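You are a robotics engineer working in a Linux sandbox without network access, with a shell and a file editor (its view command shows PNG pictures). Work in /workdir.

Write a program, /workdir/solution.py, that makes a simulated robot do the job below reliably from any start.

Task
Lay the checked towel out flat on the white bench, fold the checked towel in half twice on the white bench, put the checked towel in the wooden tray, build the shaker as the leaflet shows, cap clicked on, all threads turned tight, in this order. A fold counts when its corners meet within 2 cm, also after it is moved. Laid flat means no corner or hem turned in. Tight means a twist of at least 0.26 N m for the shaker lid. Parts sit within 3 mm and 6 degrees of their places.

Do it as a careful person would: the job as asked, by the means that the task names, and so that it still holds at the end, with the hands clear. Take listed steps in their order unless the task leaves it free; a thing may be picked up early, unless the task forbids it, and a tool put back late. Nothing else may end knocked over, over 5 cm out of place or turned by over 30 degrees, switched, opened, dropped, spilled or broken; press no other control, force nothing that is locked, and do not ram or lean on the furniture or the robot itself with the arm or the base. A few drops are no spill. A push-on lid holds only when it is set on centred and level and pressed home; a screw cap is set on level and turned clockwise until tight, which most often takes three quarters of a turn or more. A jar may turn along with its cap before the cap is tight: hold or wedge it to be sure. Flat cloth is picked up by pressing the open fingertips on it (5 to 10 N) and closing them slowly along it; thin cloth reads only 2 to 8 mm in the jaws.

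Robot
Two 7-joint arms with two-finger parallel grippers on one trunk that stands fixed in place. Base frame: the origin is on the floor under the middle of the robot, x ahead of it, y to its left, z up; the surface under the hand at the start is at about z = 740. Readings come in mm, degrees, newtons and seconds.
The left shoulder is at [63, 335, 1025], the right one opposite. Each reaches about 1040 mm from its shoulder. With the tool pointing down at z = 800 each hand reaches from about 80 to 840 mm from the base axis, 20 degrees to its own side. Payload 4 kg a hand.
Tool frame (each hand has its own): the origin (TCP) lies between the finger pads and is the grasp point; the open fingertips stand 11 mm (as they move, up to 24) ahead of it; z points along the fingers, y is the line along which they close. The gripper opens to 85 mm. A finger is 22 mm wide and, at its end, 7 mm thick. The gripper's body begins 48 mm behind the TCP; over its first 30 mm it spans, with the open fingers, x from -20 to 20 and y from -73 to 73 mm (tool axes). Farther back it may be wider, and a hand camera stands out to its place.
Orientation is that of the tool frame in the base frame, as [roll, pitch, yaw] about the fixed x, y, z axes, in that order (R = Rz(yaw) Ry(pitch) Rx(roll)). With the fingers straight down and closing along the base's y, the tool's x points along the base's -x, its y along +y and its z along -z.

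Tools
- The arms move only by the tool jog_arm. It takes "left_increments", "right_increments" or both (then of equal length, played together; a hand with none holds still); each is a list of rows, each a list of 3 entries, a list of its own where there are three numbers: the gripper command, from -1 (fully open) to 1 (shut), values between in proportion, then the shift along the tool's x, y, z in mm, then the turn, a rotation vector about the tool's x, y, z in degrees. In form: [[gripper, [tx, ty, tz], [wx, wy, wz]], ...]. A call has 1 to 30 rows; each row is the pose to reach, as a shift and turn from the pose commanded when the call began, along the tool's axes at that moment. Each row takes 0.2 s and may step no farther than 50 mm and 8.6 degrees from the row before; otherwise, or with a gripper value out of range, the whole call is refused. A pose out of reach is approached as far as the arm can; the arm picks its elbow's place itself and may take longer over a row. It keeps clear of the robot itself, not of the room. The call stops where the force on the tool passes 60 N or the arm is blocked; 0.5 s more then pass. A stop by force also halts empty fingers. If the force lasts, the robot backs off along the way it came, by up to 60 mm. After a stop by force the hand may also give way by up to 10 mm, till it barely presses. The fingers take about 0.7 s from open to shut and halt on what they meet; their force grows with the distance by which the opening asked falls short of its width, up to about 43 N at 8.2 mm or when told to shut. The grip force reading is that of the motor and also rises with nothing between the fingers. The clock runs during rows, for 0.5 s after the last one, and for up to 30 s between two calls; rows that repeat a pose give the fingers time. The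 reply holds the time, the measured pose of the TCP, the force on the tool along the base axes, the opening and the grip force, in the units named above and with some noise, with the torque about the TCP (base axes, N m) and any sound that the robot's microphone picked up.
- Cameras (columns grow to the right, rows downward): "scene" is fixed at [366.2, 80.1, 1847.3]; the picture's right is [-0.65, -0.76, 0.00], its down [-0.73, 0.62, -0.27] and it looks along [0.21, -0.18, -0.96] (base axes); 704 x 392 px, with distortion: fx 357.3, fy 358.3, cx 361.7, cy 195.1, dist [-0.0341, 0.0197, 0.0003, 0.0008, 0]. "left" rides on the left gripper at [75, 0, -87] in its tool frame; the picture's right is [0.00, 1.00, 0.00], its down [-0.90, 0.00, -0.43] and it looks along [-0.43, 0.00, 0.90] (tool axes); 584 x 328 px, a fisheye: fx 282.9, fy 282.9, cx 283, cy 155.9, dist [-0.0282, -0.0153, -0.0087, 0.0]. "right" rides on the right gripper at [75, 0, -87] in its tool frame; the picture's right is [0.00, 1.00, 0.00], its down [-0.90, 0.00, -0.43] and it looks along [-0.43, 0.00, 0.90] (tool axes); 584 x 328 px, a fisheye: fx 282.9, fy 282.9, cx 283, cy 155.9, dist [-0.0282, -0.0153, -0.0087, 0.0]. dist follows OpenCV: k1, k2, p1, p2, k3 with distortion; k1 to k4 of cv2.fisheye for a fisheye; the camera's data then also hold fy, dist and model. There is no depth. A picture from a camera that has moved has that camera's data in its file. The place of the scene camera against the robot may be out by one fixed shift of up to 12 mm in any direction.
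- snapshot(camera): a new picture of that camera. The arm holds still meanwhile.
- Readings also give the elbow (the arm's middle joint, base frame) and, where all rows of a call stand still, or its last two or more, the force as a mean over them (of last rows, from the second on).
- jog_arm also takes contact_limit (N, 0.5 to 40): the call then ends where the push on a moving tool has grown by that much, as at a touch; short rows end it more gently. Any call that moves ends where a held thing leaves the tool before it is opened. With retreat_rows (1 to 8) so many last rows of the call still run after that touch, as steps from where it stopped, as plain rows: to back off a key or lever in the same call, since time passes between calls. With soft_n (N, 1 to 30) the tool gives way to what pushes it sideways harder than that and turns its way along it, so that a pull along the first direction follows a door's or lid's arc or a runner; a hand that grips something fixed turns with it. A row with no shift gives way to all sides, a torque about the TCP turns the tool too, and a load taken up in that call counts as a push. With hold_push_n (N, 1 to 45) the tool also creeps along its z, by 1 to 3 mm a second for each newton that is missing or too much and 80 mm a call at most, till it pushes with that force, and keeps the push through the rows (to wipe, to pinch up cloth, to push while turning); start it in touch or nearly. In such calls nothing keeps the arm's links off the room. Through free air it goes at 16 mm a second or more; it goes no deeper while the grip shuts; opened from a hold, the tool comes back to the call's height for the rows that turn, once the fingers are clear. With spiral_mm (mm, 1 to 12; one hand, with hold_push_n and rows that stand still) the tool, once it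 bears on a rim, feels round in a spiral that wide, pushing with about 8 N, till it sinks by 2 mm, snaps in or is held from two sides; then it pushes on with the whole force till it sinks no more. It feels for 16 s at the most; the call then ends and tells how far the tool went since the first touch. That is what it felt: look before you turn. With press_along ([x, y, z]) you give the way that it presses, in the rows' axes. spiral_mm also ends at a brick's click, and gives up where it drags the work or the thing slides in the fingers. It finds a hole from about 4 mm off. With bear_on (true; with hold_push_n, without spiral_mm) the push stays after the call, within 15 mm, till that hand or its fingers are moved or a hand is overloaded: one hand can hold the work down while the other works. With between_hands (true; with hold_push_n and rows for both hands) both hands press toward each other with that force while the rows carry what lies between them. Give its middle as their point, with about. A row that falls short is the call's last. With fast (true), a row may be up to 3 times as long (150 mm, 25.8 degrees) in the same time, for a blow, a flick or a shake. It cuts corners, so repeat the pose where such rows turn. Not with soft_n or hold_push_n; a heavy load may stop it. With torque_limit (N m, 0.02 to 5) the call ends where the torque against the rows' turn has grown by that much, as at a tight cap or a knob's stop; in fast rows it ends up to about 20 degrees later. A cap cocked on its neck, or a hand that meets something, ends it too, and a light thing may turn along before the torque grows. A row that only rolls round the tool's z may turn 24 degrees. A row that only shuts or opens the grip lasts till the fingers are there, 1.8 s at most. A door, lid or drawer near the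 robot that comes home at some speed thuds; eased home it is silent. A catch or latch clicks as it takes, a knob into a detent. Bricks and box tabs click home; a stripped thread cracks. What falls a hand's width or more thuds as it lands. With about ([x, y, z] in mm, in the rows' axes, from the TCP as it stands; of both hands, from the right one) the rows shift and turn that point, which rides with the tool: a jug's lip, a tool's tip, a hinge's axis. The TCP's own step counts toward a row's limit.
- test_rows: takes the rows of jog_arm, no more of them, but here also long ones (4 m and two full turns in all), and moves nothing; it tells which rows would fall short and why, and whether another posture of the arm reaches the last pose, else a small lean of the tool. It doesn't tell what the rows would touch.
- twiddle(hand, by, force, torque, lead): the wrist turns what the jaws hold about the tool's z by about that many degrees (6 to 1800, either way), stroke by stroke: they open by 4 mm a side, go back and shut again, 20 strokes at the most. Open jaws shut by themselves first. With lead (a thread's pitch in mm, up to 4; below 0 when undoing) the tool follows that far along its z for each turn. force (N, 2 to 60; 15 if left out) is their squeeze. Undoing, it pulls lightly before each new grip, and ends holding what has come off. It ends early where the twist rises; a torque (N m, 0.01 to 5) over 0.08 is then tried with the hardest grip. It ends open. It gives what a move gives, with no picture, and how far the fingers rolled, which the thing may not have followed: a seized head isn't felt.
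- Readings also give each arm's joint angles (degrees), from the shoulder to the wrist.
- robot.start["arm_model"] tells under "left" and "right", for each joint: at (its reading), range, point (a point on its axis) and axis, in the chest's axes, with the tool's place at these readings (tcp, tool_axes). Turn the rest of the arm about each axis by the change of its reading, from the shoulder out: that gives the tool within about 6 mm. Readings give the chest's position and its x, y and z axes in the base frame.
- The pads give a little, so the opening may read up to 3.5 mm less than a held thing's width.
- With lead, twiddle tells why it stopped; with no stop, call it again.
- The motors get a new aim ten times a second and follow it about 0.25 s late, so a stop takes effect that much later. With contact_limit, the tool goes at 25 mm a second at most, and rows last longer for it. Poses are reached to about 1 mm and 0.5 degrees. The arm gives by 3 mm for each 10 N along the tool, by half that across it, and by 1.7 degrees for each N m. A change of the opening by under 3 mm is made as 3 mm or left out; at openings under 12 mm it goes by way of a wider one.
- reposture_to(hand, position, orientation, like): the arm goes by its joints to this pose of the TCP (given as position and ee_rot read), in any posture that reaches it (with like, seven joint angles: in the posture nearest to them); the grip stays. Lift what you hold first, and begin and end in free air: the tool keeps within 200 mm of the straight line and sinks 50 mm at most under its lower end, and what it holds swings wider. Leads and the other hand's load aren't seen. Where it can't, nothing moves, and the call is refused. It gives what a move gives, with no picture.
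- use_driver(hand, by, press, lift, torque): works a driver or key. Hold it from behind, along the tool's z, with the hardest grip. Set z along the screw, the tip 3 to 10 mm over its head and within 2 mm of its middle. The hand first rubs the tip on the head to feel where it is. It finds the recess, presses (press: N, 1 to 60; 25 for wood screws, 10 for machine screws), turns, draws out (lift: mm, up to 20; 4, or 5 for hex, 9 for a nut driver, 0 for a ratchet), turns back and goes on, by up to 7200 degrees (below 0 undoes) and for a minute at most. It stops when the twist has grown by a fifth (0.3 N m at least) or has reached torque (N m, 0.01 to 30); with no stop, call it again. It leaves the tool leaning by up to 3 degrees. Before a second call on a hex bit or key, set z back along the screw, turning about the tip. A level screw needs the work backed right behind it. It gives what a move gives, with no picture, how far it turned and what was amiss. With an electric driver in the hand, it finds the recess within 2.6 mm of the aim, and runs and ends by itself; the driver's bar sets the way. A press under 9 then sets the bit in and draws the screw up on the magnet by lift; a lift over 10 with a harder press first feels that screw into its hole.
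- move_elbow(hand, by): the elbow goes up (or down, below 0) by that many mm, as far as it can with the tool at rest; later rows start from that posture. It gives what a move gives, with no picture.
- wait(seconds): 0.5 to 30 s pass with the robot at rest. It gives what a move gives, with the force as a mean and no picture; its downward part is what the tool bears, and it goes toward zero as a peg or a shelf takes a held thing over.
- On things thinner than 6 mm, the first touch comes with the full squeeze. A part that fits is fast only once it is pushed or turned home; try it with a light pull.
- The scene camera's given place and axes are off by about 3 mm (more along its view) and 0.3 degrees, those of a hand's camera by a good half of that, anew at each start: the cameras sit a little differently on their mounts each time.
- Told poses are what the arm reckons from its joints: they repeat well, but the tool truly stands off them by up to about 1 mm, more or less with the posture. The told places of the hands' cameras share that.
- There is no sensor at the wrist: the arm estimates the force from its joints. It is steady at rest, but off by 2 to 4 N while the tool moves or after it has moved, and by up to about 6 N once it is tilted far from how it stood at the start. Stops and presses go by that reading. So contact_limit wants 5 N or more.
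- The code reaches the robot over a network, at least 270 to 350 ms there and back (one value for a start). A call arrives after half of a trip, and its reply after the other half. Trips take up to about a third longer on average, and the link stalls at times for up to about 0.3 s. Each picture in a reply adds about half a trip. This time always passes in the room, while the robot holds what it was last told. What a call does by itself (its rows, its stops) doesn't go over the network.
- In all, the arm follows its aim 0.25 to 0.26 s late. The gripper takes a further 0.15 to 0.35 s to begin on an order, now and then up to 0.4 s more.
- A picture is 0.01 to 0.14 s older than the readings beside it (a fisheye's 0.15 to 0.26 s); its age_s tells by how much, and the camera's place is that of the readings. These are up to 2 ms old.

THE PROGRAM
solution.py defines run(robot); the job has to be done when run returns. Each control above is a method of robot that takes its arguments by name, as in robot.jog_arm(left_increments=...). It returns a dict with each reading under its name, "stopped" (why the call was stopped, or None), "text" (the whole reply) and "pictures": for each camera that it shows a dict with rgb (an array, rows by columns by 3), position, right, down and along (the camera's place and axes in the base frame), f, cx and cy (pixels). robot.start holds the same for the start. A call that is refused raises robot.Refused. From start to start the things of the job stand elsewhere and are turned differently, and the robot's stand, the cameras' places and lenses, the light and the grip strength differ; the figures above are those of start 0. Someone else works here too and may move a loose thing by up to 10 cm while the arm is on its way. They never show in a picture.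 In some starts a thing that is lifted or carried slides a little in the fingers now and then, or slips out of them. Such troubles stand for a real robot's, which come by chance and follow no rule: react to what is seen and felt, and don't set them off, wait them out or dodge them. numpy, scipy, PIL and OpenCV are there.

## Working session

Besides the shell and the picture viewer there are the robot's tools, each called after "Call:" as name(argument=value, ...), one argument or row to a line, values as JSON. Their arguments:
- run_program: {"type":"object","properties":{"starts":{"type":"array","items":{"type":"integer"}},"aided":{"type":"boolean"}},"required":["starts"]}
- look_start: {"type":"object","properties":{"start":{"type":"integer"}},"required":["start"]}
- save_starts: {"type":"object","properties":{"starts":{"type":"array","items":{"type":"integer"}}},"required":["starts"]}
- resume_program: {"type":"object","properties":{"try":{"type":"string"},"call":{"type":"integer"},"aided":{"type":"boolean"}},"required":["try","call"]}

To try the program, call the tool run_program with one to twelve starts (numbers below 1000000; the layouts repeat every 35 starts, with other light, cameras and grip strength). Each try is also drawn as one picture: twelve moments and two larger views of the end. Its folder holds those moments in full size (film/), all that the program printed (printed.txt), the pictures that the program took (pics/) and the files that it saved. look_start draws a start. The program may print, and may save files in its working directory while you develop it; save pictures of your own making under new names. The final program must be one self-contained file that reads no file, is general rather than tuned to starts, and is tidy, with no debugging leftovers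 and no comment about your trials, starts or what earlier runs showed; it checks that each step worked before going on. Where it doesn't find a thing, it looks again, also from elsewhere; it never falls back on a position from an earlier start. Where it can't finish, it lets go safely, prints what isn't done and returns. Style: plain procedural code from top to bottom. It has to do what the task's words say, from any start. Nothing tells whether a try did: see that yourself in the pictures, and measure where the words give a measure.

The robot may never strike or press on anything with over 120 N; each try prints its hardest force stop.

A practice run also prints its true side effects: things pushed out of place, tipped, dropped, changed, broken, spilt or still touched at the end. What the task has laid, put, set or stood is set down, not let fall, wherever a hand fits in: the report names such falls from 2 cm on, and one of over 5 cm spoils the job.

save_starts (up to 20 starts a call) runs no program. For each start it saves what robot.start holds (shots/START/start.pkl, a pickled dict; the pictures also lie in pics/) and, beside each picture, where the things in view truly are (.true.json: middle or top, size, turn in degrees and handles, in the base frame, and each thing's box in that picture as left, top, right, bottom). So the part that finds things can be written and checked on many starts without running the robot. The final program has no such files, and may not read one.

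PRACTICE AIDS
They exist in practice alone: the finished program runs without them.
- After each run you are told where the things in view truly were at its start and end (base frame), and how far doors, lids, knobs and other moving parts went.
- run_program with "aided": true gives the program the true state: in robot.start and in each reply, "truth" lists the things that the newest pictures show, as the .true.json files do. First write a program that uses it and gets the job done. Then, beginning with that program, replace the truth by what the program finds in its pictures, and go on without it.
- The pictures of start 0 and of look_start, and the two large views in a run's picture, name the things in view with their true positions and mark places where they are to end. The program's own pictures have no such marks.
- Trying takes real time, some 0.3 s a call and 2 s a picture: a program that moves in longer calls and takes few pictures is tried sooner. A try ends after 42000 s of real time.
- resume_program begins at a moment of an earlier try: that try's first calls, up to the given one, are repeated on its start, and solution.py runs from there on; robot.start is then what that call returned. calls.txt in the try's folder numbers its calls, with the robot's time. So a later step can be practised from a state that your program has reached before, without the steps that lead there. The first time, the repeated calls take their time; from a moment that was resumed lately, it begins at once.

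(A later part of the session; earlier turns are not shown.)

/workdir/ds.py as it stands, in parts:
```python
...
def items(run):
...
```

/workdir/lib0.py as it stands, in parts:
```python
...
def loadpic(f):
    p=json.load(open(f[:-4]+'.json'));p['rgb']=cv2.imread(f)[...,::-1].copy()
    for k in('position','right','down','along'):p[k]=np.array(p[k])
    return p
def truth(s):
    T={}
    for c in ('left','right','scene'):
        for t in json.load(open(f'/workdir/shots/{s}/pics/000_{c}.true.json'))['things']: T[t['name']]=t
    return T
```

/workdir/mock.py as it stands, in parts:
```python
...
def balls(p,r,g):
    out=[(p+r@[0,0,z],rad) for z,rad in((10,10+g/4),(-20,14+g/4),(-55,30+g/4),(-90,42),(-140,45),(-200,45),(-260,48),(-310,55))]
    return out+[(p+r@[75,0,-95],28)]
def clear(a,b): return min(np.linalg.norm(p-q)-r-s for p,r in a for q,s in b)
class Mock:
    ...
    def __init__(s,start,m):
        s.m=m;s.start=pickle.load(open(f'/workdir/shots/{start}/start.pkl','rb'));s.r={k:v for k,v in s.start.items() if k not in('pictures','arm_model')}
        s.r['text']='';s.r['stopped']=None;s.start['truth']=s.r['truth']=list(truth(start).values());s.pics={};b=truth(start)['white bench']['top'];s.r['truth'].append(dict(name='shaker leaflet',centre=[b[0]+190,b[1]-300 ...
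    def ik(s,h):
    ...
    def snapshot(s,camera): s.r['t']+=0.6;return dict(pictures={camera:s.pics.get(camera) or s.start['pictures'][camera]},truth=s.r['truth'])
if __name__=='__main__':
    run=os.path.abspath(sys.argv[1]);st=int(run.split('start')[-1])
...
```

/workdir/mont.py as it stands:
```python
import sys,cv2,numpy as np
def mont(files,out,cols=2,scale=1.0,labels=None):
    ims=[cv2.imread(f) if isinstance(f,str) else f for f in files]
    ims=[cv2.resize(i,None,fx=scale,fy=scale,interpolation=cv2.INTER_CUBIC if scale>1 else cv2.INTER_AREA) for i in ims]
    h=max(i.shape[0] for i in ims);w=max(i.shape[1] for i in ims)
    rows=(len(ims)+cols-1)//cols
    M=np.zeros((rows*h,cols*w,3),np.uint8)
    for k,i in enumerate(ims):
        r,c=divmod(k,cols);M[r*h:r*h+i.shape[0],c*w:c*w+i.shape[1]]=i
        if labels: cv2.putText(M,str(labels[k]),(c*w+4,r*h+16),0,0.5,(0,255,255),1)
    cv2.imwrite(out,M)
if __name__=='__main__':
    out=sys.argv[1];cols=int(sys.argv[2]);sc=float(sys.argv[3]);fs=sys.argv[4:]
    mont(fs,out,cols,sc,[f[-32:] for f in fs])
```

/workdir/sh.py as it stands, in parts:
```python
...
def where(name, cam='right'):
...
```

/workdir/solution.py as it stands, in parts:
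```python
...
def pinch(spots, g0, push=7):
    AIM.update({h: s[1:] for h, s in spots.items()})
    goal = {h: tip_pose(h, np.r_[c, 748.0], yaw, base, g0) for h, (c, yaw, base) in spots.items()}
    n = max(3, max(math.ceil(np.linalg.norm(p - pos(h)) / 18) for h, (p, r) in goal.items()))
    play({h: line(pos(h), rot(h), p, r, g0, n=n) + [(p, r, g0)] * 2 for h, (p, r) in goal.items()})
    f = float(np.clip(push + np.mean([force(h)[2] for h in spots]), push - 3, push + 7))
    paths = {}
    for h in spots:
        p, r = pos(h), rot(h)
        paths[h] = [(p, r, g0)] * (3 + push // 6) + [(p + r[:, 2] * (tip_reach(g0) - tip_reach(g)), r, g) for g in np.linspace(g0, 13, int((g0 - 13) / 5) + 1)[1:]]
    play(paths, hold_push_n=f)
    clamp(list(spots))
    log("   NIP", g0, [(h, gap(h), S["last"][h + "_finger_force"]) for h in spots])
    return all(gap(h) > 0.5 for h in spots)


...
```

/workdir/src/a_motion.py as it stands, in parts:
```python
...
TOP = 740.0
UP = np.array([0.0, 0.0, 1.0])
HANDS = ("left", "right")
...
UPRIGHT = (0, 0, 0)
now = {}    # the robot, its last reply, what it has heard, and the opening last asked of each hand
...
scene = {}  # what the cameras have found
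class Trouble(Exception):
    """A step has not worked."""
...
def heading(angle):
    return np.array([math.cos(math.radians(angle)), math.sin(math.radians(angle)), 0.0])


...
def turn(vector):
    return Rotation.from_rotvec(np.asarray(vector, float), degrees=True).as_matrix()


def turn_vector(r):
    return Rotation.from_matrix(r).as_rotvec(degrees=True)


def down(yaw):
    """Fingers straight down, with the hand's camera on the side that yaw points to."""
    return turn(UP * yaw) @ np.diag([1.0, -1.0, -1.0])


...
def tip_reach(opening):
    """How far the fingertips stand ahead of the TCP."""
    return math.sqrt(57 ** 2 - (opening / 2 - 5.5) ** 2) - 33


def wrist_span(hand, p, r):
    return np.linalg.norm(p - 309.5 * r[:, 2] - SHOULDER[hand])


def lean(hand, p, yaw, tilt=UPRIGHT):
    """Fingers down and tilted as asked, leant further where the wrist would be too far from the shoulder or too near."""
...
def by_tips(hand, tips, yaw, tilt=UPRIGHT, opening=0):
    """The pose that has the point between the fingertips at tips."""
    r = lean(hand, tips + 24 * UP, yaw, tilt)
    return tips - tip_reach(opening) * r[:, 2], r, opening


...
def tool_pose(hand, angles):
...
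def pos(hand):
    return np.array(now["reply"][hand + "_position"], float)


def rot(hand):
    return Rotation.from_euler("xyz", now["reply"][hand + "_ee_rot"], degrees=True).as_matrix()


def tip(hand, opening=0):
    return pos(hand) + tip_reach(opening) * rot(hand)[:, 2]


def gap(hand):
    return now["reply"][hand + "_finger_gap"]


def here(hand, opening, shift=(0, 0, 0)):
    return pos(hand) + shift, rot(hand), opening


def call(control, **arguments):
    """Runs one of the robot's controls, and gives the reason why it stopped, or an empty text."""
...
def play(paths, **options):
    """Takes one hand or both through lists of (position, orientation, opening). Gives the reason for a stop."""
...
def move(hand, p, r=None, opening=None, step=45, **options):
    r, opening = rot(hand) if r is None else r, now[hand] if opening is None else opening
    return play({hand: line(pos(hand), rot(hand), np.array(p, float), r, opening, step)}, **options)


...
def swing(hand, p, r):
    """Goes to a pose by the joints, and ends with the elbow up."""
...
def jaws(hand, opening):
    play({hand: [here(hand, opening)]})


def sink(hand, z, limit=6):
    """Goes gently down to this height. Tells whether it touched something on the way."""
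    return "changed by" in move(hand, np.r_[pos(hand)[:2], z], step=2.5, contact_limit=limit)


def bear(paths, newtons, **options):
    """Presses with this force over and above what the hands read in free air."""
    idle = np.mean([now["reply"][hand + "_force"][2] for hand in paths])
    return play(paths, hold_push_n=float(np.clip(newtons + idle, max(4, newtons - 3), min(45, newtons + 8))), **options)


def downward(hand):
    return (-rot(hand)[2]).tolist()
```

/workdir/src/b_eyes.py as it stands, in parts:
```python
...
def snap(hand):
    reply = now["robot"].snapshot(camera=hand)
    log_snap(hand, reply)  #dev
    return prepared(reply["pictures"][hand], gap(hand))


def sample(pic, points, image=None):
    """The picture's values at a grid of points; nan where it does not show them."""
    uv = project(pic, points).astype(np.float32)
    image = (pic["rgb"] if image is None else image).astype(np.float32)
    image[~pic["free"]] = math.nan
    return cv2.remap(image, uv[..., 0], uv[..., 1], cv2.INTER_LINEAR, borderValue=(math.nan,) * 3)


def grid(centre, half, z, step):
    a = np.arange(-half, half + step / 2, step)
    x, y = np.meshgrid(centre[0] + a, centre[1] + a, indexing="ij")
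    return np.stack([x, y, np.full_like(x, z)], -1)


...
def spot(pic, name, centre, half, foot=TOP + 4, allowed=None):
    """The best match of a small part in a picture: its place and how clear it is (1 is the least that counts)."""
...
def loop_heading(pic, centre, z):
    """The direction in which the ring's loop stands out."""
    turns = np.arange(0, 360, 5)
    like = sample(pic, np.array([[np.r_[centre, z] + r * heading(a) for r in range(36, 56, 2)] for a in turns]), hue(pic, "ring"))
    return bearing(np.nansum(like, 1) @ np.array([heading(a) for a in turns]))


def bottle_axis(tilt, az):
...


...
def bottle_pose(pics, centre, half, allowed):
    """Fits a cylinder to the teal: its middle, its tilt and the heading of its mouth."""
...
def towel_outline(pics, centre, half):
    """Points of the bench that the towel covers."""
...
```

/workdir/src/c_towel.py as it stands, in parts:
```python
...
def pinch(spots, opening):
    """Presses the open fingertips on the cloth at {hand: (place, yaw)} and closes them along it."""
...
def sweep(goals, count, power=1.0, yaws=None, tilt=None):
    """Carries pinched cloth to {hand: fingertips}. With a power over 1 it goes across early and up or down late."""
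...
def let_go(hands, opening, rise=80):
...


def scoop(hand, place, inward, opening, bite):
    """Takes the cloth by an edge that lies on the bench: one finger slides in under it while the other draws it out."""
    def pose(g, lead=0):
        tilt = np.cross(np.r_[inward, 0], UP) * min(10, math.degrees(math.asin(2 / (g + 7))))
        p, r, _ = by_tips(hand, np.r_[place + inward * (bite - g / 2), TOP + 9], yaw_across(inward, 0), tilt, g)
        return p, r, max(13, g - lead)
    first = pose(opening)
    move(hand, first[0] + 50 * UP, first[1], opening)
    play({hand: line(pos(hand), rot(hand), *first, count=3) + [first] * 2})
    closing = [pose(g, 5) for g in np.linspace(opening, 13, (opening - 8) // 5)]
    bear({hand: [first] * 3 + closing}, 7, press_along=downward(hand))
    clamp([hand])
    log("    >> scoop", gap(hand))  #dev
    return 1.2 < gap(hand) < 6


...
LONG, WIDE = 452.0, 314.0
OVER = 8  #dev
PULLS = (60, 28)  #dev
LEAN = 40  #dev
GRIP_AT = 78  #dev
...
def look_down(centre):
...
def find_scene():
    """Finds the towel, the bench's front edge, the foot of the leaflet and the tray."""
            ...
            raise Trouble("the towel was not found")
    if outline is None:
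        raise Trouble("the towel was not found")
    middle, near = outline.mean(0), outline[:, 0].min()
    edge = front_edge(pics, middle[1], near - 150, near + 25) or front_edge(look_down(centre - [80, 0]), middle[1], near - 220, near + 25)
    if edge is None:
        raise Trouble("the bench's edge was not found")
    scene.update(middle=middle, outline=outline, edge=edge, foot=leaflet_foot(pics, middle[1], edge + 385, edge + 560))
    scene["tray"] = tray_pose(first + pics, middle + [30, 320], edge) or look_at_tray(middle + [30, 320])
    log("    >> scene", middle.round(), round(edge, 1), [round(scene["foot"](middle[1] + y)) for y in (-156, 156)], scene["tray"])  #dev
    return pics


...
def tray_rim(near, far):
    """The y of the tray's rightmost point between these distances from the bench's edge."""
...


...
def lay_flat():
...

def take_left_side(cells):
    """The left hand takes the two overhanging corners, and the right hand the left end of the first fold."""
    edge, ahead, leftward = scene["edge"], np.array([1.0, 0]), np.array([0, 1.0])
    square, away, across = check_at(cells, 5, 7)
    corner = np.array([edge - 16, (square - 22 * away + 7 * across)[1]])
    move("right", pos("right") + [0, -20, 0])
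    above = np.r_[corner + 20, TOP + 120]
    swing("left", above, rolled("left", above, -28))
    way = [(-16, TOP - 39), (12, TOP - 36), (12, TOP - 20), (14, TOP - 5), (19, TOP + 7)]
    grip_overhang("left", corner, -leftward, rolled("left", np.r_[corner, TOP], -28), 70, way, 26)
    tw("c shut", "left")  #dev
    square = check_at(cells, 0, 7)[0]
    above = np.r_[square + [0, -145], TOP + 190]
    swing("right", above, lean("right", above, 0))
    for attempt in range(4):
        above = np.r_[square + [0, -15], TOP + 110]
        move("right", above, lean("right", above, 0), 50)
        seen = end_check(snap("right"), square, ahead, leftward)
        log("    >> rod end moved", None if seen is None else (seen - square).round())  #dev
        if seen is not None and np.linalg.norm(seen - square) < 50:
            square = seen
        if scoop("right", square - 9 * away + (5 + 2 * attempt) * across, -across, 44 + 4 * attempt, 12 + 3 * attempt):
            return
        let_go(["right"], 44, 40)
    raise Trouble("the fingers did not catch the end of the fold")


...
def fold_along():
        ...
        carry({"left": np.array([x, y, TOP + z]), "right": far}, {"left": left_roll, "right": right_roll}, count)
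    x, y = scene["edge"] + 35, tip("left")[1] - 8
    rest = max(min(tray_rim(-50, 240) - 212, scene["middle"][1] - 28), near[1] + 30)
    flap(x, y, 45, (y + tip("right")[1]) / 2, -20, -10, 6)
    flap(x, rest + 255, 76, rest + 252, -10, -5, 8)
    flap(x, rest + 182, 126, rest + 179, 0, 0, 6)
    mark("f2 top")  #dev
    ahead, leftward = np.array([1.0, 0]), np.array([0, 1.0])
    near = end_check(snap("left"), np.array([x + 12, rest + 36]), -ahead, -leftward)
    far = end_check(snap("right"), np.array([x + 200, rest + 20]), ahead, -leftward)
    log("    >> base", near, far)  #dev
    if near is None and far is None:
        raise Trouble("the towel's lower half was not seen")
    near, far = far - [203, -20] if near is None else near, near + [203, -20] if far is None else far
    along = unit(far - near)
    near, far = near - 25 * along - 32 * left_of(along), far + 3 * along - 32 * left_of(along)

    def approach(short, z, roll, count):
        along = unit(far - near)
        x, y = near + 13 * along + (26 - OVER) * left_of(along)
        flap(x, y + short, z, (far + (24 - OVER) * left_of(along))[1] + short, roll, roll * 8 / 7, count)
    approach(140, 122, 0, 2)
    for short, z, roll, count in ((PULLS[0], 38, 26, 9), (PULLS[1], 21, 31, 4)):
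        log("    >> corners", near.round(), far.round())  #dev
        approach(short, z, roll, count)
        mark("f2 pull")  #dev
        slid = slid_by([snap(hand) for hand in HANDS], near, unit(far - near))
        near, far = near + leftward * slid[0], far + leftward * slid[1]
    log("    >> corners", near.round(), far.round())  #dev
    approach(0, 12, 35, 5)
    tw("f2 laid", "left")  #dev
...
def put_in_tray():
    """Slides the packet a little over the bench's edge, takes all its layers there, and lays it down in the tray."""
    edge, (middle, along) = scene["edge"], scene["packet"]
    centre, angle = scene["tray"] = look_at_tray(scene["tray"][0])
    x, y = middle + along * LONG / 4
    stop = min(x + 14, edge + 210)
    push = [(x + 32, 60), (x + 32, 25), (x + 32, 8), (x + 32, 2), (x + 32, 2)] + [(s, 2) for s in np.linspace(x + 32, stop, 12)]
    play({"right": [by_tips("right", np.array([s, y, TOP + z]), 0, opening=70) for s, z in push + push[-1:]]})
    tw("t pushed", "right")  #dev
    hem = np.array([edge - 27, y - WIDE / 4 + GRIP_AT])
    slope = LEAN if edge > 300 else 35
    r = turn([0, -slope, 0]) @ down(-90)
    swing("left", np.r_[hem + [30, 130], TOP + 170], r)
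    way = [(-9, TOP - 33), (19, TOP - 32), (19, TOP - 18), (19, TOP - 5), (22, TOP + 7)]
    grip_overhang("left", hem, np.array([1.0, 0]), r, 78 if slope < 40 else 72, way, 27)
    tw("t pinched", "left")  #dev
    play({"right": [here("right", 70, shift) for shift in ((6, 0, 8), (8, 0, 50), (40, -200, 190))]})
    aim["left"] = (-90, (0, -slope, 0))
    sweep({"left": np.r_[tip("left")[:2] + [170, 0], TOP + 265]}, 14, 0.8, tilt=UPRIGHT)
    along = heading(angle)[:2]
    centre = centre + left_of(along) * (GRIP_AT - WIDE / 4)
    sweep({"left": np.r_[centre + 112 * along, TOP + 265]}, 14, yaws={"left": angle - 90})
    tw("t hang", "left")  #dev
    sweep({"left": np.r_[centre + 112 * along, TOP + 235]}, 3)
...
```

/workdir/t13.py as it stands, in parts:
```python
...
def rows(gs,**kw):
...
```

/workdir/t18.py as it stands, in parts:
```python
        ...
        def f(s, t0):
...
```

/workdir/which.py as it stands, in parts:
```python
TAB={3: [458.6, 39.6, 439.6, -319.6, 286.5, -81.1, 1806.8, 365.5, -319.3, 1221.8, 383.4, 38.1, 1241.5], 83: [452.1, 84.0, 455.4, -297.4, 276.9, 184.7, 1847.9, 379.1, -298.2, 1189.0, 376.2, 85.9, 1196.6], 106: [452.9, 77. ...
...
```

```bash
cd /workdir/src && python3 - <<'EOF'
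s=open('c_towel.py').read()
def rep(a,b):
    global s
    assert s.count(a)==1,a
    s=s.replace(a,b)
rep('''def scoop(hand, place, inward, opening, bite):
    """Takes the cloth by an edge that lies on the bench: one finger slides in under it while the other draws it out."""''','''def scoop(hand, place, inward, opening):
    """Takes the cloth by an edge that lies on the bench: one finger holds it down while the other slides in under it."""''')
rep('inward * (bite - g / 2)','inward * (opening - 10 - g / 2)')
rep('44 + 4 * attempt, 12 + 3 * attempt)','44 + 4 * attempt)')
rep('''    move("right", pos("right") + [0, -20, 0])
''','')
rep('(PULLS[0], 38, 26, 9)','(PULLS[0], 42, 26, 9)')
rep('(PULLS[1], 21, 31, 4)','(PULLS[1], 22, 31, 4)')
rep('np.array([x + 12, rest + 36])','np.array([x - 5, rest + 36])')
a=s.index('    x, y = middle + along * LONG / 4');b=s.index('    way = [(-9, TOP - 33)')
s=s[:a]+'''    x, y = middle + along * LONG / 4
    stop = min(x + 11, edge + 210)
    hem = np.array([stop - 11 - LONG / 2, middle[1] - WIDE / 4 + GRIP_AT])
    slope = LEAN if edge > 300 else 35
    r = turn([0, -slope, 0]) @ down(-90)
    aside = np.array([x + 32, y - 170, TOP + 220])
    move("right", aside, lean("right", aside, 0), 70)
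    swing("left", np.r_[hem + [10, 0], TOP + 130], r)
    push = [(x + 32, z) for z in (90, 60, 25, 8, 2, 2)] + [(s, 2) for s in (*np.linspace(x + 32, stop, 12), stop)]
    play({"right": [by_tips("right", np.array([s, y, TOP + z]), 0, opening=70) for s, z in push]})
    tw("t pushed", "right")  #dev
'''+s[b:]
open('c_towel.py','w').write(s)
EOF
cat > d_shaker.py <<'EOF'


# ---------------------------------------------------------------- the shaker's parts

# Width in the jaws, opening to come down with, radius; over the part's foot: where the fingertips meet something, where they hold.
PARTS = {"strainer": (9.3, 24, 27, 22, 24), "ball": (39, 60, 21, 0, 5), "ring": (60, 80, 32, 0, 1.5),
         "lid": (60.5, 80, 32, 0, 5), "cap": (26.7, 48, 15, 0, 6)}
# Height of a part's foot over the bench when it has been set on, and how much more means that it stands on a rim.
SEATS = {"strainer": (129, 8), "ring": (124.5, 8), "lid": (143, 3.5), "cap": (157.5, 7)}
# Where the right hand looks over the parts: ahead of the bench's edge, to the left of the towel's middle, pitch.
LOOKOUTS = ((160, -223, 0), (290, -263, -20), (130, -70, 0), (320, -90, -10), (90, -330, 0))

loose = {}  # the parts still to be put in, and where they were last seen


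def open_bench(name):
    """A test for the points where this part may lie."""
    taken = [(loose["strainer"], 35)] if name == "ball" and loose.get("strainer") is not None else []
    if scene.get("held"):
        taken += [(scene["work"] + [0, y], radius) for y, radius in ((0, 45), (70, 80), (150, 90))]
    taken += [(p, 22) for p in scene["outline"][::60]]
    rim = tray_rim(-50, 600)

    def test(points):
        x, y = points[..., 0], points[..., 1]
        far = np.maximum(scene["foot"](y) + 10, scene["edge"] + 410) if name in PARTS else scene["edge"] + 450
        good = (x > scene["edge"] - 5) & (x < far) & (y < rim - 10)
        for (a, b), radius in taken:
            good &= (x - a) ** 2 + (y - b) ** 2 > radius ** 2
        return good
    return test


def note_parts(pics):
    centre = np.array([scene["edge"] + 215, scene["middle"][1] - 170])
    for name in loose:
        test = open_bench(name)
        place, score = max((spot(pic, name, centre, 330, allowed=test) for pic in pics), key=lambda found: found[1])
        loose[name] = place if score >= 1 else None
        log("    >> seen", name, place.round(), round(float(score), 1))  #dev
    if not scene.get("held"):
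        scene["bottle"] = bottle_pose(pics, centre, 330, open_bench("bottle"))
        log("    >> seen bottle", scene["bottle"])  #dev


def fly(p, yaw=0, tilt=UPRIGHT):
    """Takes the empty right hand to a place, over the top of everything."""
    r = lean("right", p, yaw, tilt)
    if np.linalg.norm((p - pos("right"))[:2]) > 130 or np.linalg.norm(turn_vector(r @ rot("right").T)) > 25:
        if pos("right")[2] < TOP + 215:
            move("right", np.r_[pos("right")[:2], TOP + 230])
        above = np.r_[p[:2], max(p[2], TOP + 230)]
        swing("right", above, lean("right", above, yaw, tilt))
    move("right", p, r, 85)


def survey(wanted=None):
    """Looks over the parts from two places, and from more as long as the wanted one is not seen."""
    pics = []
    for x, y, pitch in LOOKOUTS:
        fly(np.array([scene["edge"] + x, scene["middle"][1] + y, TOP + 270]), 0, (0, pitch, 0))
        mark("survey")  #dev
        pics.append(snap("right"))
        if len(pics) >= 2:
            note_parts(pics)
            if wanted is None or dict(loose, bottle=scene["bottle"])[wanted] is not None:
                return pics
    raise Trouble(f"the {wanted} was not found")


def locate(name):
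    """Looks at a part from right above it, and gives that picture."""
    for _ in range(6):
        if loose[name] is None:
            survey(name)
        guess = loose[name]
        fly(np.r_[guess, TOP + 190])
        mark("close " + name)  #dev
        pic = snap("right")
        place, score = spot(pic, name, guess, 110, allowed=open_bench(name))
        log("    >> close", name, (place - scene["bias"]).round(1), round(float(score), 1))  #dev
        loose[name] = place - scene["bias"] if score >= 1 else None
        if score >= 1 and np.linalg.norm(place - guess) < 25:
            return pic
    raise Trouble(f"the {name} was not found")


def obstacles(but):
    """What stands about on the bench, as (place, radius, top)."""
    things = [(place, PARTS[name][2] + 22 * (name == "ring"), TOP + 48) for name, place in loose.items() if place is not None and name != but]
    if scene["bottle"] and but != "bottle":
        middle, tilt, _ = scene["bottle"]
        things.append((middle[:2], 34 if tilt < 20 else 80, TOP + 174))
    return things


def lowest(place, r, drop, things):
    """The lowest height at which the right hand, with a load that reaches down by drop, clears everything here."""
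    outline = ((place, 48, -drop), (place, 78, 30), (place + 75 * r[:2, 0], 38, 55))
    return max([TOP + 20 + drop] + [top + 10 - under for centre, radius, top in things for p, reach, under in outline
                                    if np.linalg.norm(p - centre) < radius + reach])


def free_yaw(centre, opening, things):
    """The least turn of the hand at which its fingers, and beside the bottle its body, have room."""
    def room(yaw):
        ahead, across = heading(yaw)[:2], heading(yaw + 90)[:2]
        fingers = [(centre + side * across * (opening / 2 + s), 12) for side in (1, -1) for s in (0, 12)]
        body = [(centre + side * across * 55, 22) for side in (1, -1)] + [(centre + 75 * ahead, 35)]
        return min([6] + [np.linalg.norm(p - place) - radius - reach for place, radius, top in things
                          for p, reach in fingers + body * (top > TOP + 60)])
    return max(range(-90, 91, 10), key=lambda yaw: room(yaw) - abs(yaw) / 30)


def grasp(name):
    """Feels for the surface beside a part and takes the part. Gives the TCP's place as seen from the middle of its foot."""
    width, opening, _, met, held = PARTS[name]
    for _ in range(5):
        pic, centre, things = locate(name), loose[name], obstacles(name)
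        loop = [(centre + 44 * heading(loop_heading(pic, centre, TOP + 12))[:2], 24, TOP)] if name == "ring" else []
        yaw = free_yaw(centre, opening, things + loop)
        r = lean("right", np.r_[centre, TOP + 70], yaw)
        place, reach = centre - 10 * r[:2, 2], tip_reach(opening)
        if abs(yaw) > 25:
            swing("right", np.r_[place, TOP + 200], r)
        move("right", np.r_[place, max(TOP + 58 + reach, lowest(place, r, reach, things))], r, opening)
        touched = sink("right", TOP - 7 + met + reach)
        level = pos("right")[2] - reach - met
        log("    >> touch", name, yaw, touched, round(level, 1))  #dev
        if touched and level < TOP + 13:
            play({"right": [(np.r_[place, level + held + tip_reach(width)], r, opening)] * 2})
            jaws("right", 0)
            log("    >> got", name, gap("right"))  #dev
            if holds(name):
                return pos("right") - np.r_[centre, level]
            jaws("right", opening)
        move("right", np.r_[place, TOP + 190])
    raise Trouble(f"the {name} could not be picked up")


def holds(name):
    width, slack = (60, 6) if name == "bottle" else (PARTS[name][0], 9 if name == "ball" else 4.5)
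    return abs(gap("right") - width) < slack


def bring(name, grip, place):
    """Carries a part low over the bench to above this place. Tells whether it is still in the fingers."""
    start, r, things = pos("right")[:2], rot("right"), obstacles(name)
    stops = np.linspace(start, place + grip[:2], 2 + int(np.linalg.norm(place + grip[:2] - start) / 28))
    heights = [lowest(p, r, grip[2], things) for p in stops]
    way = [np.r_[p, max(heights[max(k - 1, 0):k + 2])] for k, p in enumerate(stops)] + [np.r_[stops[-1], heights[-1]]] * 2
    way[0][2] = max(way[0][2], pos("right")[2])
    play({"right": [(p, r, 0) for p in way]})
    if holds(name):
        return True
    log("    >> SLIPPED", name)  #dev
    if name in loose:
        loose[name] = pos("right")[:2]
    rise()
    return False


def rise(z=TOP + 230):
    move("right", np.r_[pos("right")[:2], max(z, pos("right")[2])], step=30)


def set_down(name, grip, place):
    if bring(name, grip, place):
        sink("right", TOP - 8 + grip[2])
        jaws("right", PARTS[name][1])
        loose[name] = place
        rise(TOP + 190)


def free_place(pics, near):
    """An even, empty place among the parts."""
    points = grid((scene["edge"] + 200, scene["middle"][1] - 265), 190, TOP + 4, 2.0)
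    steps = [np.hypot(*np.gradient(cv2.GaussianBlur(np.log(sample(pic, points).mean(-1) + 0.1), (7, 7), 0))) for pic in pics]
    seen = np.isfinite(steps)
    even = seen.any(0) & (np.where(seen, steps, 0).sum(0) < 0.05 * seen.sum(0))
    room = np.minimum(2 * cv2.distanceTransform(np.uint8(even), cv2.DIST_L2, 3), 30)
    for place, radius, _ in obstacles(None):
        room += np.minimum(np.linalg.norm(points[..., :2] - place, axis=-1) - radius - 50, 0)
    inside = (abs(points[..., 0] - points[..., 0].mean()) < 165) & (abs(points[..., 1] - points[..., 1].mean()) < 60)
    score = np.where(inside, room - np.linalg.norm(points[..., :2] - near, axis=-1) / 60, -999)
    return points[np.unravel_index(score.argmax(), score.shape)][:2]


def make_room(pics):
    """Moves the parts that lie where the towel is to be spread. Tells whether the hand went over to them."""
    def in_the_way():
        return [name for name, place in loose.items() if place is not None and place[1] > scene["middle"][1] - WIDE / 2 - 28]
    note_parts(pics)
    if not in_the_way():
        return False
    move("left", pos("left") + [0, 100, 0])
    pics = survey()
    for _ in range(4):
        for name in in_the_way():
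            place = free_place(pics, loose[name])
            log("    >> clear", name, place)  #dev
            set_down(name, grasp(name), place)
    rise()
    return True


# ---------------------------------------------------------------- the bottle

def locate_bottle():
    for _ in range(6):
        if scene["bottle"] is None:
            survey("bottle")
        guess = scene["bottle"][0][:2]
        fly(np.r_[guess, TOP + 250])
        mark("close bottle")  #dev
        scene["bottle"] = bottle_pose([snap("right")], guess, 180, open_bench("bottle"))
        log("    >> close bottle", scene["bottle"])  #dev
        if scene["bottle"] and np.linalg.norm(scene["bottle"][0][:2] - guess) < 30:
            return scene["bottle"]
    raise Trouble("the bottle was not found")


def raise_bottle(middle, tilt, az):
    """Stands a toppled bottle up. Where the hand can't get at it for that, it lays it nearer, with its mouth ahead."""
    p, yaw = middle + 12 * bottle_axis(tilt, az), float(np.clip(az, -160, 170))
    for pitch in np.arange(tilt - (58 if abs(az) < 60 else 90), -41, -1):
        r = turn(UP * yaw) @ turn([0, pitch, 0]) @ down(0)
        if wrist_span("right", p, r) < 716:
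            break
    slant, (x, y) = tilt - pitch, scene["work"]
    swing("right", p - 70 * r[:, 2] + 70 * UP, r)
    move("right", p - 70 * r[:, 2], r, 85)
    move("right", p - 2 * r[:, 2], step=15, contact_limit=12)
    jaws("right", 0)
    if slant < 76:
        place, height, r = np.array([max(x + 60, 560), y]), 87, turn(UP * -10) @ turn([0, -slant, 0]) @ down(0)
    else:
        place, height, r = np.array([min(x, 520), y - 20]), 31, turn([0, 90 - slant, 0]) @ down(0)
    log("    >> raise", slant, pitch, yaw, gap("right"))  #dev
    if holds("bottle"):
        move("right", p + [-25, 0, 90], step=20)
    if holds("bottle") and abs(yaw) > 60:
        swing("right", np.r_[place, TOP + 150], r)
    if holds("bottle"):
        move("right", np.r_[place, TOP + 150], r, step=30)
    if holds("bottle"):
        move("right", np.r_[place, TOP + height + 16], step=20)
        sink("right", TOP + height - 12)
    scene["bottle"] = (pos("right"), 0, 0)
    jaws("right", 85)
    move("right", pos("right") - 60 * rot("right")[:, 2] + 10 * UP, step=20)
    rise(TOP + 260)


def shift_bottle(centre):
    """Carries the standing bottle to the work place. Tells whether it got there."""
    r = lean("right", np.r_[centre, TOP + 185], 0)
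    move("right", np.r_[centre, TOP + 185], r)
    if not move("right", np.r_[centre, TOP + 118], step=15, contact_limit=10):
        jaws("right", 0)
    there = holds("bottle") and bring("bottle", np.array([0, 0, 118]), scene["work"]) and sink("right", TOP + 100)
    scene["bottle"] = (pos("right"), 0, 0)
    jaws("right", 85)
    rise(TOP + 250)
    return there


def hold_bottle():
    """The left hand takes the bottle from the side. Tells whether it has it."""
    r = turn(heading(-175) * 60) @ down(95)
    p = np.r_[scene["work"] - 6 * heading(-85)[:2], TOP + 63]
    swing("left", np.r_[scene["work"] + [0, 190], TOP + 190], r)
    move("left", p - 80 * r[:, 2], r, 85)
    move("left", p, step=15)
    jaws("left", 0)
    scene["held"] = abs(gap("left") - 59) < 6
    if not scene["held"]:
        release_bottle()
    return scene["held"]


def release_bottle():
    jaws("left", 85)
    move("left", pos("left") - 110 * rot("left")[:, 2])
    move("left", pos("left") + [0, 90, 70])


def stand_bottle():
    scene.update(outline=np.empty((0, 2)), bottle=None)
    scene["work"] = np.array([min(scene["edge"] + 250, 580), min(scene["middle"][1] - 3, tray_rim(100, 400) - 170)])
    placed = False
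    for _ in range(10):
        middle, tilt, az = locate_bottle()
        if tilt > 20:
            raise_bottle(middle, tilt, az)
            placed = False
        elif not placed or np.linalg.norm(middle[:2] - scene["work"]) > 10:
            placed = shift_bottle(middle[:2])
        elif hold_bottle():
            scene["bottle"] = (np.r_[scene["work"], TOP + 75], 0, 0)
            return
    raise Trouble("the bottle could not be stood up and held")


# ---------------------------------------------------------------- building the shaker

def side_place():
    """A clear place beside the bottle."""
    x, y = scene["work"] + [110, -95]
    return np.array([min(x, scene["foot"](y) - 65), y])


def seat(name, grip):
    """Lowers the held part on to the bottle, feeling round for its place if it bears on a rim. Tells whether it went in."""
    height, slack = SEATS[name]
    for spiral in (5, 8, 0):
        sink("right", TOP + height + grip[2] - 6)
        log("    >> seat", name, round(pos("right")[2] - grip[2], 1), (pos("right") - grip)[:2] - scene["work"])  #dev
        tw("seat " + name, "right")  #dev
        if pos("right")[2] - grip[2] < TOP + height + slack:
            return holds(name)
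        if spiral and holds(name):
            bear({"right": [here("right", 0)] * 3}, 10, spiral_mm=spiral, press_along=downward("right"))
    return False


def fit(name, finish):
    """Fetches a part, brings it over the bottle and finishes it there. The lid and the cap are first set level on the bench."""
    for _ in range(5):
        grip = grasp(name)
        if name in ("lid", "cap") and np.linalg.norm(loose[name] - side_place()) > 20:
            set_down(name, grip, side_place())
        elif bring(name, grip, scene["work"]):
            if finish(name, grip):
                del loose[name]
                rise()
                return
            rise(TOP + 190 + grip[2])
            set_down(name, grip, side_place())
    raise Trouble(f"the {name} could not be put on")


def drop_in(name, grip):
    if sink("right", TOP + 147 + grip[2], 8):
        return False
    jaws("right", 52)
    return True


def set_on(name, grip):
    if not seat(name, grip):
        return False
    jaws("right", PARTS[name][1] - 8)
    return True


def twist(by, **options):
    """Turns the lid stroke by stroke. Gives how far the fingers rolled, and whether the twist rose."""
    stopped = call("twiddle", hand="right", by=by, force=20, lead=math.copysign(3.5, by), **options)
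    now["right"] = gap("right")
    return abs(float(re.search(r"fingers rolled: (\S+)", now["reply"]["text"])[1])), "torque" in stopped


def screw_on(name, grip):
    if not seat(name, grip):
        return False
    total, tight = 0, False
    while not tight and total < 2000:
        rolled_by, tight = twist(1080, torque=0.42)
        total += max(rolled_by, 1 if tight else 300)
    tw("screwed", "right")  #dev
    if tight and total > 250:
        jaws("right", 76)
        return True
    twist(-total - 180 if tight else -180)
    jaws("right", 0)
    return False


def click_on(name, grip):
    now["heard"] = ""
    clicked = lambda: bool(re.search("snap|click", now["heard"]))
    if not seat(name, grip):
        return False
    bear({"right": [here("right", 0)] * 10}, 45, press_along=downward("right"))
    tw("pressed", "right")  #dev
    move("right", pos("right") + 10 * rot("right")[:, 2] * 0, opening=40)
    for _ in range(3):
        if not clicked():
            move("right", np.r_[pos("right")[:2], TOP + 215], step=15)
            jaws("right", 0)
            sink("right", TOP + 192)
            bear({"right": [here("right", 0)] * 10}, 45, press_along=downward("right"))
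            tw("pressed again", "right")  #dev
    if not clicked():
        raise Trouble("the cap was not heard to click")
    return True


def true_up_camera():
    """The strainer in the bottle's mouth is at a known place: where the camera sees it tells the camera's own error."""
    fly(np.r_[scene["work"], TOP + 300])
    mark("bias")  #dev
    place, score = spot(snap("right"), "strainer", scene["work"], 15, TOP + SEATS["strainer"][0])
    log("    >> bias", (place - scene["work"]).round(1), round(float(score), 1))  #dev
    if score >= 1 and np.linalg.norm(place - scene["work"]) < 6:
        scene["bias"] = place - scene["work"]


def build_shaker():
    stand_bottle()
    fit("ball", drop_in)
    fit("strainer", set_on)
    true_up_camera()
    fit("ring", set_on)
    fit("lid", screw_on)
    fit("cap", click_on)
    release_bottle()
    tw("end", "right")  #dev


# ---------------------------------------------------------------- the job

def spread_towel():
    if make_room(find_scene()):
        outline = towel_outline(look_down(scene["middle"]), scene["middle"], 330)
        scene["outline"] = scene["outline"] if outline is None else outline
    lay_flat()


def let_go_safely():
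    """Lowers what the hands hold till it is borne, opens them and draws them back."""
    for hand in reversed(HANDS):
        try:
            if now[hand] == 0 and gap(hand) > 0.4 and not (hand == "left" and scene.get("held")):
                move(hand, pos(hand) - UP * max(0, tip(hand)[2] - TOP - 15), step=5, contact_limit=8)
            jaws(hand, min(85, gap(hand) + 25))
            move(hand, pos(hand) - 70 * rot(hand)[:, 2] + 30 * UP, step=20)
        except (Trouble, now["robot"].Refused):
            print(f"The {hand} hand could not be drawn back.")


def run(robot):
    for memory in (now, aim, scene, loose):
        memory.clear()
    now.update(robot=robot, reply=robot.start, heard="", left=85, right=85)
    scene.update(bias=np.zeros(2))
    loose.update(dict.fromkeys(PARTS))
    steps = [("laying the towel flat", spread_towel), ("the first fold", fold_across), ("the second fold", fold_along),
             ("putting the towel in the tray", put_in_tray), ("building the shaker", build_shaker)]
    return dev_run(steps)  #dev
    for k, (_, step) in enumerate(steps):
        try:
            step()
        except (Trouble, robot.Refused) as trouble:
            let_go_safely()
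            print(f"Stopped: {trouble}. Not done: {', '.join(name for name, _ in steps[k:])}.")
            return
    print("The towel lies folded in the tray and the shaker is built.")
EOF
python3 - <<'EOF'
s=open('/workdir/src/d_shaker.py').read()
s=s.replace('''    move("right", pos("right") + 10 * rot("right")[:, 2] * 0, opening=40)
''','''    jaws("right", 40)
''')
open('/workdir/src/d_shaker.py','w').write(s)
EOF
cat > z_dev.py <<'EOF'


import time, traceback
LOG = open("log.txt", "w")
DEV = dict(n=0, pics=0, tag="", t0=time.time())
SHORT = {"wire mixing ball": "ball", "strainer": "strainer", "carry ring": "ring", "shaker lid": "lid", "spout cap": "cap", "shaker bottle": "bottle"}


def log(*a):
    print(*a, file=LOG, flush=True)


def log_reply(control, arguments, reply):
    DEV["n"] += 1
    who = [f.name for f in traceback.extract_stack()[:-2] if f.name not in ("play", "move", "call")][-2:]
    for h in HANDS:
        if arguments.get("hand") == h or h + "_increments" in arguments:
            log(DEV["n"], "t", reply["t"], h[0], reply[h + "_position"], [round(v) for v in reply[h + "_ee_rot"]], "F", reply[h + "_force"], "gap", reply[h + "_finger_gap"], reply[h + "_finger_force"], "q", [round(v) for v in reply[h + "_joint angles"]], "el", [round(v) for v in reply[h + "_elbow"]], "/".join(who), reply["stopped"] or "")
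    for text in reply["text"].split("\n"):
        if not text.startswith(("t:", "left_", "right_", "chest", "left joints allow", "right joints allow", "hardest", "stops so far", "stopped")):
            log("    !!", text)


def mark(tag):
    DEV["tag"] = tag


def log_snap(hand, reply):
    DEV["n"] += 1
    log(DEV["n"], "snap", hand, gap(hand), DEV["tag"])
    for t in reply.get("truth", []):
        if t["name"] == "checked towel":
            log("   TW", DEV["tag"], DEV["n"], [[int(a) for a in c] for c in t["own_corners"]], t["lies_open"], t["top_z"])
        elif t["name"] in SHORT:
            log("   AT", SHORT[t["name"]], t["centre"], t["tilt"], t["yaw"], t["foot_top_z"])
        elif t["name"] == "linen tray":
            log("   TR", t["top"], t["yaw"] + 90)


def tw(tag, hand):
    mark(tag)
    snap(hand)
    mark("")


def which(robot):
    st = robot.start
    v = np.array(st["left_position"][:2] + st["right_position"][:2] + list(st["pictures"]["scene"]["position"]) + list(st["pictures"]["right"]["position"]) + list(st["pictures"]["left"]["position"]))
    s = min(TAB, key=lambda s: np.linalg.norm(np.array(TAB[s]) - v))
    return s if np.linalg.norm(np.array(TAB[s]) - v) < 2 else None


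def dump_towel():
    p = np.array([scene["edge"] + 200, scene["middle"][1] - 280, 1000])
    rise(); swing("right", p, lean("right", p, 0))
    p = np.r_[scene["middle"] + [0, 100], 1000]
    move("left", np.r_[max(pos("left")[0], 380), pos("left")[1], 960]); swing("left", p, lean("left", p, -90)); jaws("left", 85)
    outline = towel_outline([snap("left")], scene["middle"], 330)
    if outline is not None and outline.mean(0)[1] < tray_rim(0, 500):
        c = outline[np.linalg.norm(outline - outline.mean(0), axis=1).argmin()]
        pinch({"left": (c, -90)}, 60)
        sweep({"left": np.r_[c, 1130]}, 9)
        sweep({"left": np.r_[scene["tray"][0] + [0, 60], 1130]}, 9)
        sweep({"left": np.r_[scene["tray"][0] + [0, 40], 830]}, 8)
        let_go(["left"], 50, 160)


def dev_run(steps):
    s = which(now["robot"])
    v = VARIANTS.get(s, {})
    globals().update(v)
    log("    >> variant", s, v)
    try:
        try:
            if v.get("SKIP"):
                make_room(find_scene())
                raise Trouble("skipped")
            for name, step in steps[:4]:
                log("    >> STEP", name, now["reply"]["t"])
                step()
        except Trouble as e:
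            log("    !! TROUBLE", e, [f.name for f in traceback.extract_tb(e.__traceback__)])
            print("TROUBLE", e)
            if not v.get("SKIP"):
                tw("trouble", "left"); snap("right")
                let_go_safely()
            if not TOWEL_ONLY:
                dump_towel()
        if not TOWEL_ONLY:
            log("    >> STEP shaker", now["reply"]["t"])
            build_shaker()
        log("    >> STEP end", now["reply"]["t"])
    except Exception as e:
        log("    !! EXC", traceback.format_exc())
        print("EXC", traceback.format_exc().split("\n")[-2][:100])
        let_go_safely()
EOF
cat > ../build.py <<'EOF'
import sys,re
src=''.join(open('/workdir/src/'+f).read() for f in('a_motion.py','b_eyes.py','c_towel.py','d_shaker.py'))
if sys.argv[1]=='dev':
    src+=open('/workdir/src/z_dev.py').read()+'\n\n'+open('/workdir/which.py').readline()+open('/workdir/src/variants.py').read()
else:
    src=''.join(l for l in src.splitlines(True) if not l.rstrip().endswith('#dev'))
open(sys.argv[2] if len(sys.argv)>2 else '/workdir/solution.py','w').write(src)
EOF
cat > variants.py <<'EOF'
TOWEL_ONLY = False
V = lambda over, lean, at: dict(OVER=over, LEAN=lean, GRIP_AT=at)
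VARIANTS = {0: V(0, 45, 78), 1: V(8, 45, 40), 3: V(16, 35, 78), 9: V(0, 35, 40), 11: V(8, 35, 78), 12: V(16, 45, 40),
            16: V(0, 45, 78), 17: V(8, 35, 40), 22: V(8, 45, 78), 29: V(0, 35, 40), 30: V(16, 35, 78), 8: V(8, 45, 55)}
EOF
cd /workdir && cp solution.py old_solution_029.py && python3 build.py dev && python3 -m pyflakes solution.py 2>/dev/null; python3 -c "
import ast;ast.parse(open('/workdir/solution.py').read());print('ok')"; wc -l solution.py
```

```text
ok
1594 solution.py
```

```bash
cd /workdir && cat > mock2.py <<'EOF'
import sys,os,pickle,json,numpy as np,importlib.util,traceback,warnings
sys.path.insert(0,'/workdir')
from scipy.spatial.transform import Rotation as Rot
from lib0 import loadpic,truth
import ds
from mock import balls,clear,Refused
class Mock:
    Refused=Refused
    def __init__(s,start,m,runs):
        s.m=m;s.start=pickle.load(open(f'/workdir/shots/{start}/start.pkl','rb'));s.r={k:v for k,v in s.start.items() if k not in('pictures','arm_model')}
        s.r['text']='';s.r['stopped']=None;s.I=[d for r in runs for d in ds.items(r)];s.k={}
    def st(s): return [f.name for f in traceback.extract_stack()]
    def where(s): return [f.name+str(f.lineno) for f in traceback.extract_stack()[:-2] if f.name not in('play','move','call','ik','jog_arm')][-3:]
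    def ik(s,h):
        p=np.array(s.r[h+'_position']);r=Rot.from_euler('xyz',s.r[h+'_ee_rot'],degrees=True).as_matrix()
        w=s.m.wrist_span(h,p,r)
        if not 262<w<724: print('  reach?',h,np.round(p),round(w),s.where())
    def jog_arm(s,left_increments=None,right_increments=None,**kw):
        json.dumps([left_increments,right_increments,kw]);s.r['stopped']=None;s.r['text']='';S=s.st()
        if left_increments and right_increments: assert len(left_increments)==len(right_increments)
        cur={h:(np.array(s.r[h+'_position']),Rot.from_euler('xyz',s.r[h+'_ee_rot'],degrees=True)) for h in('left','right')};best=999
        for k in range(len(left_increments or right_increments)):
            B=[]
            for h,rows in(('left',left_increments),('right',right_increments)):
                p,r=cur[h];g=s.r[h+'_finger_gap']
                if rows: p,r,g=p+r.apply(rows[k][1]),r*Rot.from_rotvec(rows[k][2],degrees=True),(1-rows[k][0])*42.5
                B.append(balls(p,r.as_matrix(),g))
            best=min(best,clear(*B))
        if best<25: print('  CLOSE',round(best),s.where())
        for h,rows in(('left',left_increments),('right',right_increments)):
            if not rows: continue
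            assert len(rows)<=30
            p,r=cur[h];t0,w0=np.zeros(3),Rot.identity()
            for g,t,w in rows:
                W=Rot.from_rotvec(w,degrees=True);d=(w0.inv()*W).as_rotvec(degrees=True)
                if np.linalg.norm(t-t0)>50 or np.linalg.norm(d)>8.6: print('  REFUSED',h,np.linalg.norm(t-t0),d,s.where())
                t0,w0=np.array(t),W
            q=p+r.apply(t0)
            if 'sink' in S and 'drop_in' not in S: q[2]+=10 if 'grasp' in S else 6;s.r['stopped']='stopped in row 3 (right hand): the force on the tool changed by as much as was asked'
            if 'click_on' in S and 'hold_push_n' in kw: s.r['text']='heard: snap'
            s.r[h+'_position']=list(q);s.r[h+'_ee_rot']=list((r*w0).as_euler('xyz',degrees=True))
            g=(1-g)*42.5
            if g<1:
                g=3.0
                fr=[f for f,_ in traceback.walk_stack(None) if 'name' in f.f_locals and f.f_locals['name'] in s.m.PARTS]
                if fr: g=s.m.PARTS[fr[0].f_locals['name']][0]
                if 'stand_bottle' in S: g=60
            s.r[h+'_finger_gap']=g;s.r[h+'_finger_force']=30;s.ik(h)
        s.r['t']+=0.2*len(left_increments or right_increments)+0.9
        return dict(s.r)
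    def reposture_to(s,hand,position,orientation,like=None):
        json.dumps([position,orientation,like]);s.r['stopped']=None
        s.r['t']+=1+np.abs(np.array(like)-s.r[hand+'_joint angles']).max()/20;s.r[hand+'_joint angles']=like
        e=np.linalg.norm(s.m.tool_pose(hand,like)[0]-position)
        if e>3: print('  ik miss',e,s.where())
        s.r[hand+'_position']=position;s.r[hand+'_ee_rot']=orientation;s.ik(hand);return dict(s.r)
    def move_elbow(s,**k): return dict(s.r)
    def twiddle(s,**k): json.dumps(k);return dict(s.r,text='fingers rolled: 700.0',stopped='the twist at the wrist rose to the torque asked for')
    def snapshot(s,camera):
        s.r['t']+=0.6;tag=s.m.DEV['tag'];I=s.I;S=s.st();d=None
        def at(t,o=0):
            k=[i for i,d in enumerate(I) if d['tag']==t]
            return I[k[0]+o] if k else None
        if 'look_at_tray' in S: d=at('stowed')
        elif tag in('start','l1','flat','f1') and 'look_down' in S: d=at(tag,-1 if camera=='left' else 0)
        elif 'take_left_side' in S and camera=='right': d=at('c shut',1)
        elif tag=='f2 top': d=at(tag,0 if camera=='left' else 1)
        elif tag=='f2 pull': d=at('f2 laid',0 if camera=='left' else 1)
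        elif tag=='packet': d=at('f2',1) if camera=='right' else at('stowed')
        elif tag=='survey':
            A=[d for d in I if d['name']];s.k[tag]=s.k.get(tag,-1)+1;d=A[s.k[tag]%2] if A else None
        elif tag.startswith('close'):
            A=[d for d in I if d['name'] and s.m.SHORT[d['name']]==tag[6:]]
            d=min(A,key=lambda d:np.linalg.norm(loadpic(d['f'])['position'][:2]-[75,0]-s.r['right_position'][:2])) if A else None
        return dict(pictures={camera:loadpic(d['f']) if d else s.start['pictures'][camera]})
if __name__=='__main__':
    runs=[os.path.abspath(r) for r in sys.argv[2:]];st=int(runs[0].split('start')[-1])
    os.makedirs('/tmp/w',exist_ok=True);os.chdir('/tmp/w');sp=importlib.util.spec_from_file_location('m','/workdir/solution.py');m=importlib.util.module_from_spec(sp);sp.loader.exec_module(m)
    R=Mock(st,m,runs)
    if sys.argv[1]=='towel': m.TOWEL_ONLY=True
    else:
        spot=m.spot;m.spot=lambda pic,name,c,*a,**k:(np.array(c),2.) if m.DEV['tag'].startswith('close') and np.linalg.norm(c-m.side_place())<5 else spot(pic,name,c,*a,**k)
        bp=m.bottle_pose;m.bottle_pose=lambda pics,c,*a:(np.r_[c,815],0,0) if np.linalg.norm(c-m.scene['work'])<5 else bp(pics,c,*a)
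        def go(steps):
            T=truth(st);o=np.array(T['white bench']['top'][:2]);t=T['linen tray']
            m.scene.update(middle=o-[133,317],edge=o[0]-350,foot=lambda y:o[0]+90+0*y,tray=(np.array(t['top'][:2]),t['yaw']+90))
            R.r['left_position']=[500,250,1000];m.build_shaker()
        m.dev_run=go
    m.run(R);print('ok t',round(R.r['t']))
EOF
time python3 mock2.py towel runs/029_start20 && grep ">>\|!!" /tmp/w/log.txt | cut -c1-200; tail -5 /tmp/w/log.txt | cut -c1-200
```

```text
TROUBLE the towel would not lie flat
ok t 223
    >> variant 20 {}
    >> STEP laying the towel flat 0.0
    !! 
    !! 
    !! 
    !! 
    >> scene [ 447. -157.] 230.3 [647, 664] (array([469.25594069, 151.21126232]), np.float64(-3.0))
    >> seen strainer [ 395. -372.] 2.2
    >> seen ball [ 356. -401.] 2.3
    >> seen ring [ 409. -414.] 0.4
    >> seen lid [ 283. -125.] 0.0
    >> seen cap [ 619. -198.] 0.0
    >> seen bottle None
    !! 
    !! 
    !! 
    !! 
    !! 
    !! 
    !! 
    !! 
    !! 
    >> rows [8 8 8 8 5 3 0 0 0 0] [32 34 34 34 34 36  8 12]
    !! 
    !! 
    !! 
    !! 
    !! 
    !! 
    !! 
    !! 
    !! 
    !! 
    >> rows [7 7 7 8 8 8 8 7 7 7] [14 32 34 34 34  8 32  8]
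    !! 
    !! 
    !! 
    !! 
    !! 
    !! 
    !! 
    !! 
    !! 
    !! 
    >> rows [7 7 7 8 8 8 8 7 7 7] [14 32 34 34 34  8 32  8]
    !! 
    !! 
    !! 
    !! 
    !! 
    !! 
    !! 
    !! 
    !! 
    !! 
    >> rows [7 7 7 8 8 8 8 7 7 7] [14 32 34 34 34  8 32  8]
    !! 
    !! 
    !! 
    !! 
    !! 
    !! 
    !! 
    !! 
    !! 
    !! 
    >> rows [7 7 7 8 8 8 8 7 7 7] [14 32 34 34 34  8 32  8]
    !! 
    !! 
    !! 
    !! 
    !! 
    !! 
    !! 
    !! 
    !! 
    !! 
    >> rows [7 7 7 8 8 8 8 7 7 7] [14 32 34 34 34  8 32  8]
    !! 
    !! 
    !! 
    !! 
    !! 
    !! 
    !! 
    !! 
    !! 
    !! TROUBLE the towel would not lie flat ['dev_run', 'spread_towel', 'lay_flat']
    !! 
    !! 
    !! 
    !! 
    >> STEP end 222.83948298362955
94 t 220.93948298362955 l [np.float64(622.1303978748892), np.float64(-12.788737675470657), np.float64(842.0)] [180, 0, -90] F [0.0, 0.0, 0.0] gap 55.0 30 q [19, 11, 0, 88, 0, 81, 101] el [241, 187, 13
    !! 
95 t 222.83948298362955 l [np.float64(622.1303978748892), np.float64(-12.788737675470657), np.float64(942.0)] [180, 0, -90] F [0.0, 0.0, 0.0] gap 55.0 30 q [19, 11, 0, 88, 0, 81, 101] el [241, 187, 13
    !! 
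    >> STEP end 222.83948298362955
real	0m4.716s
user	0m4.771s
sys	0m0.076s
```

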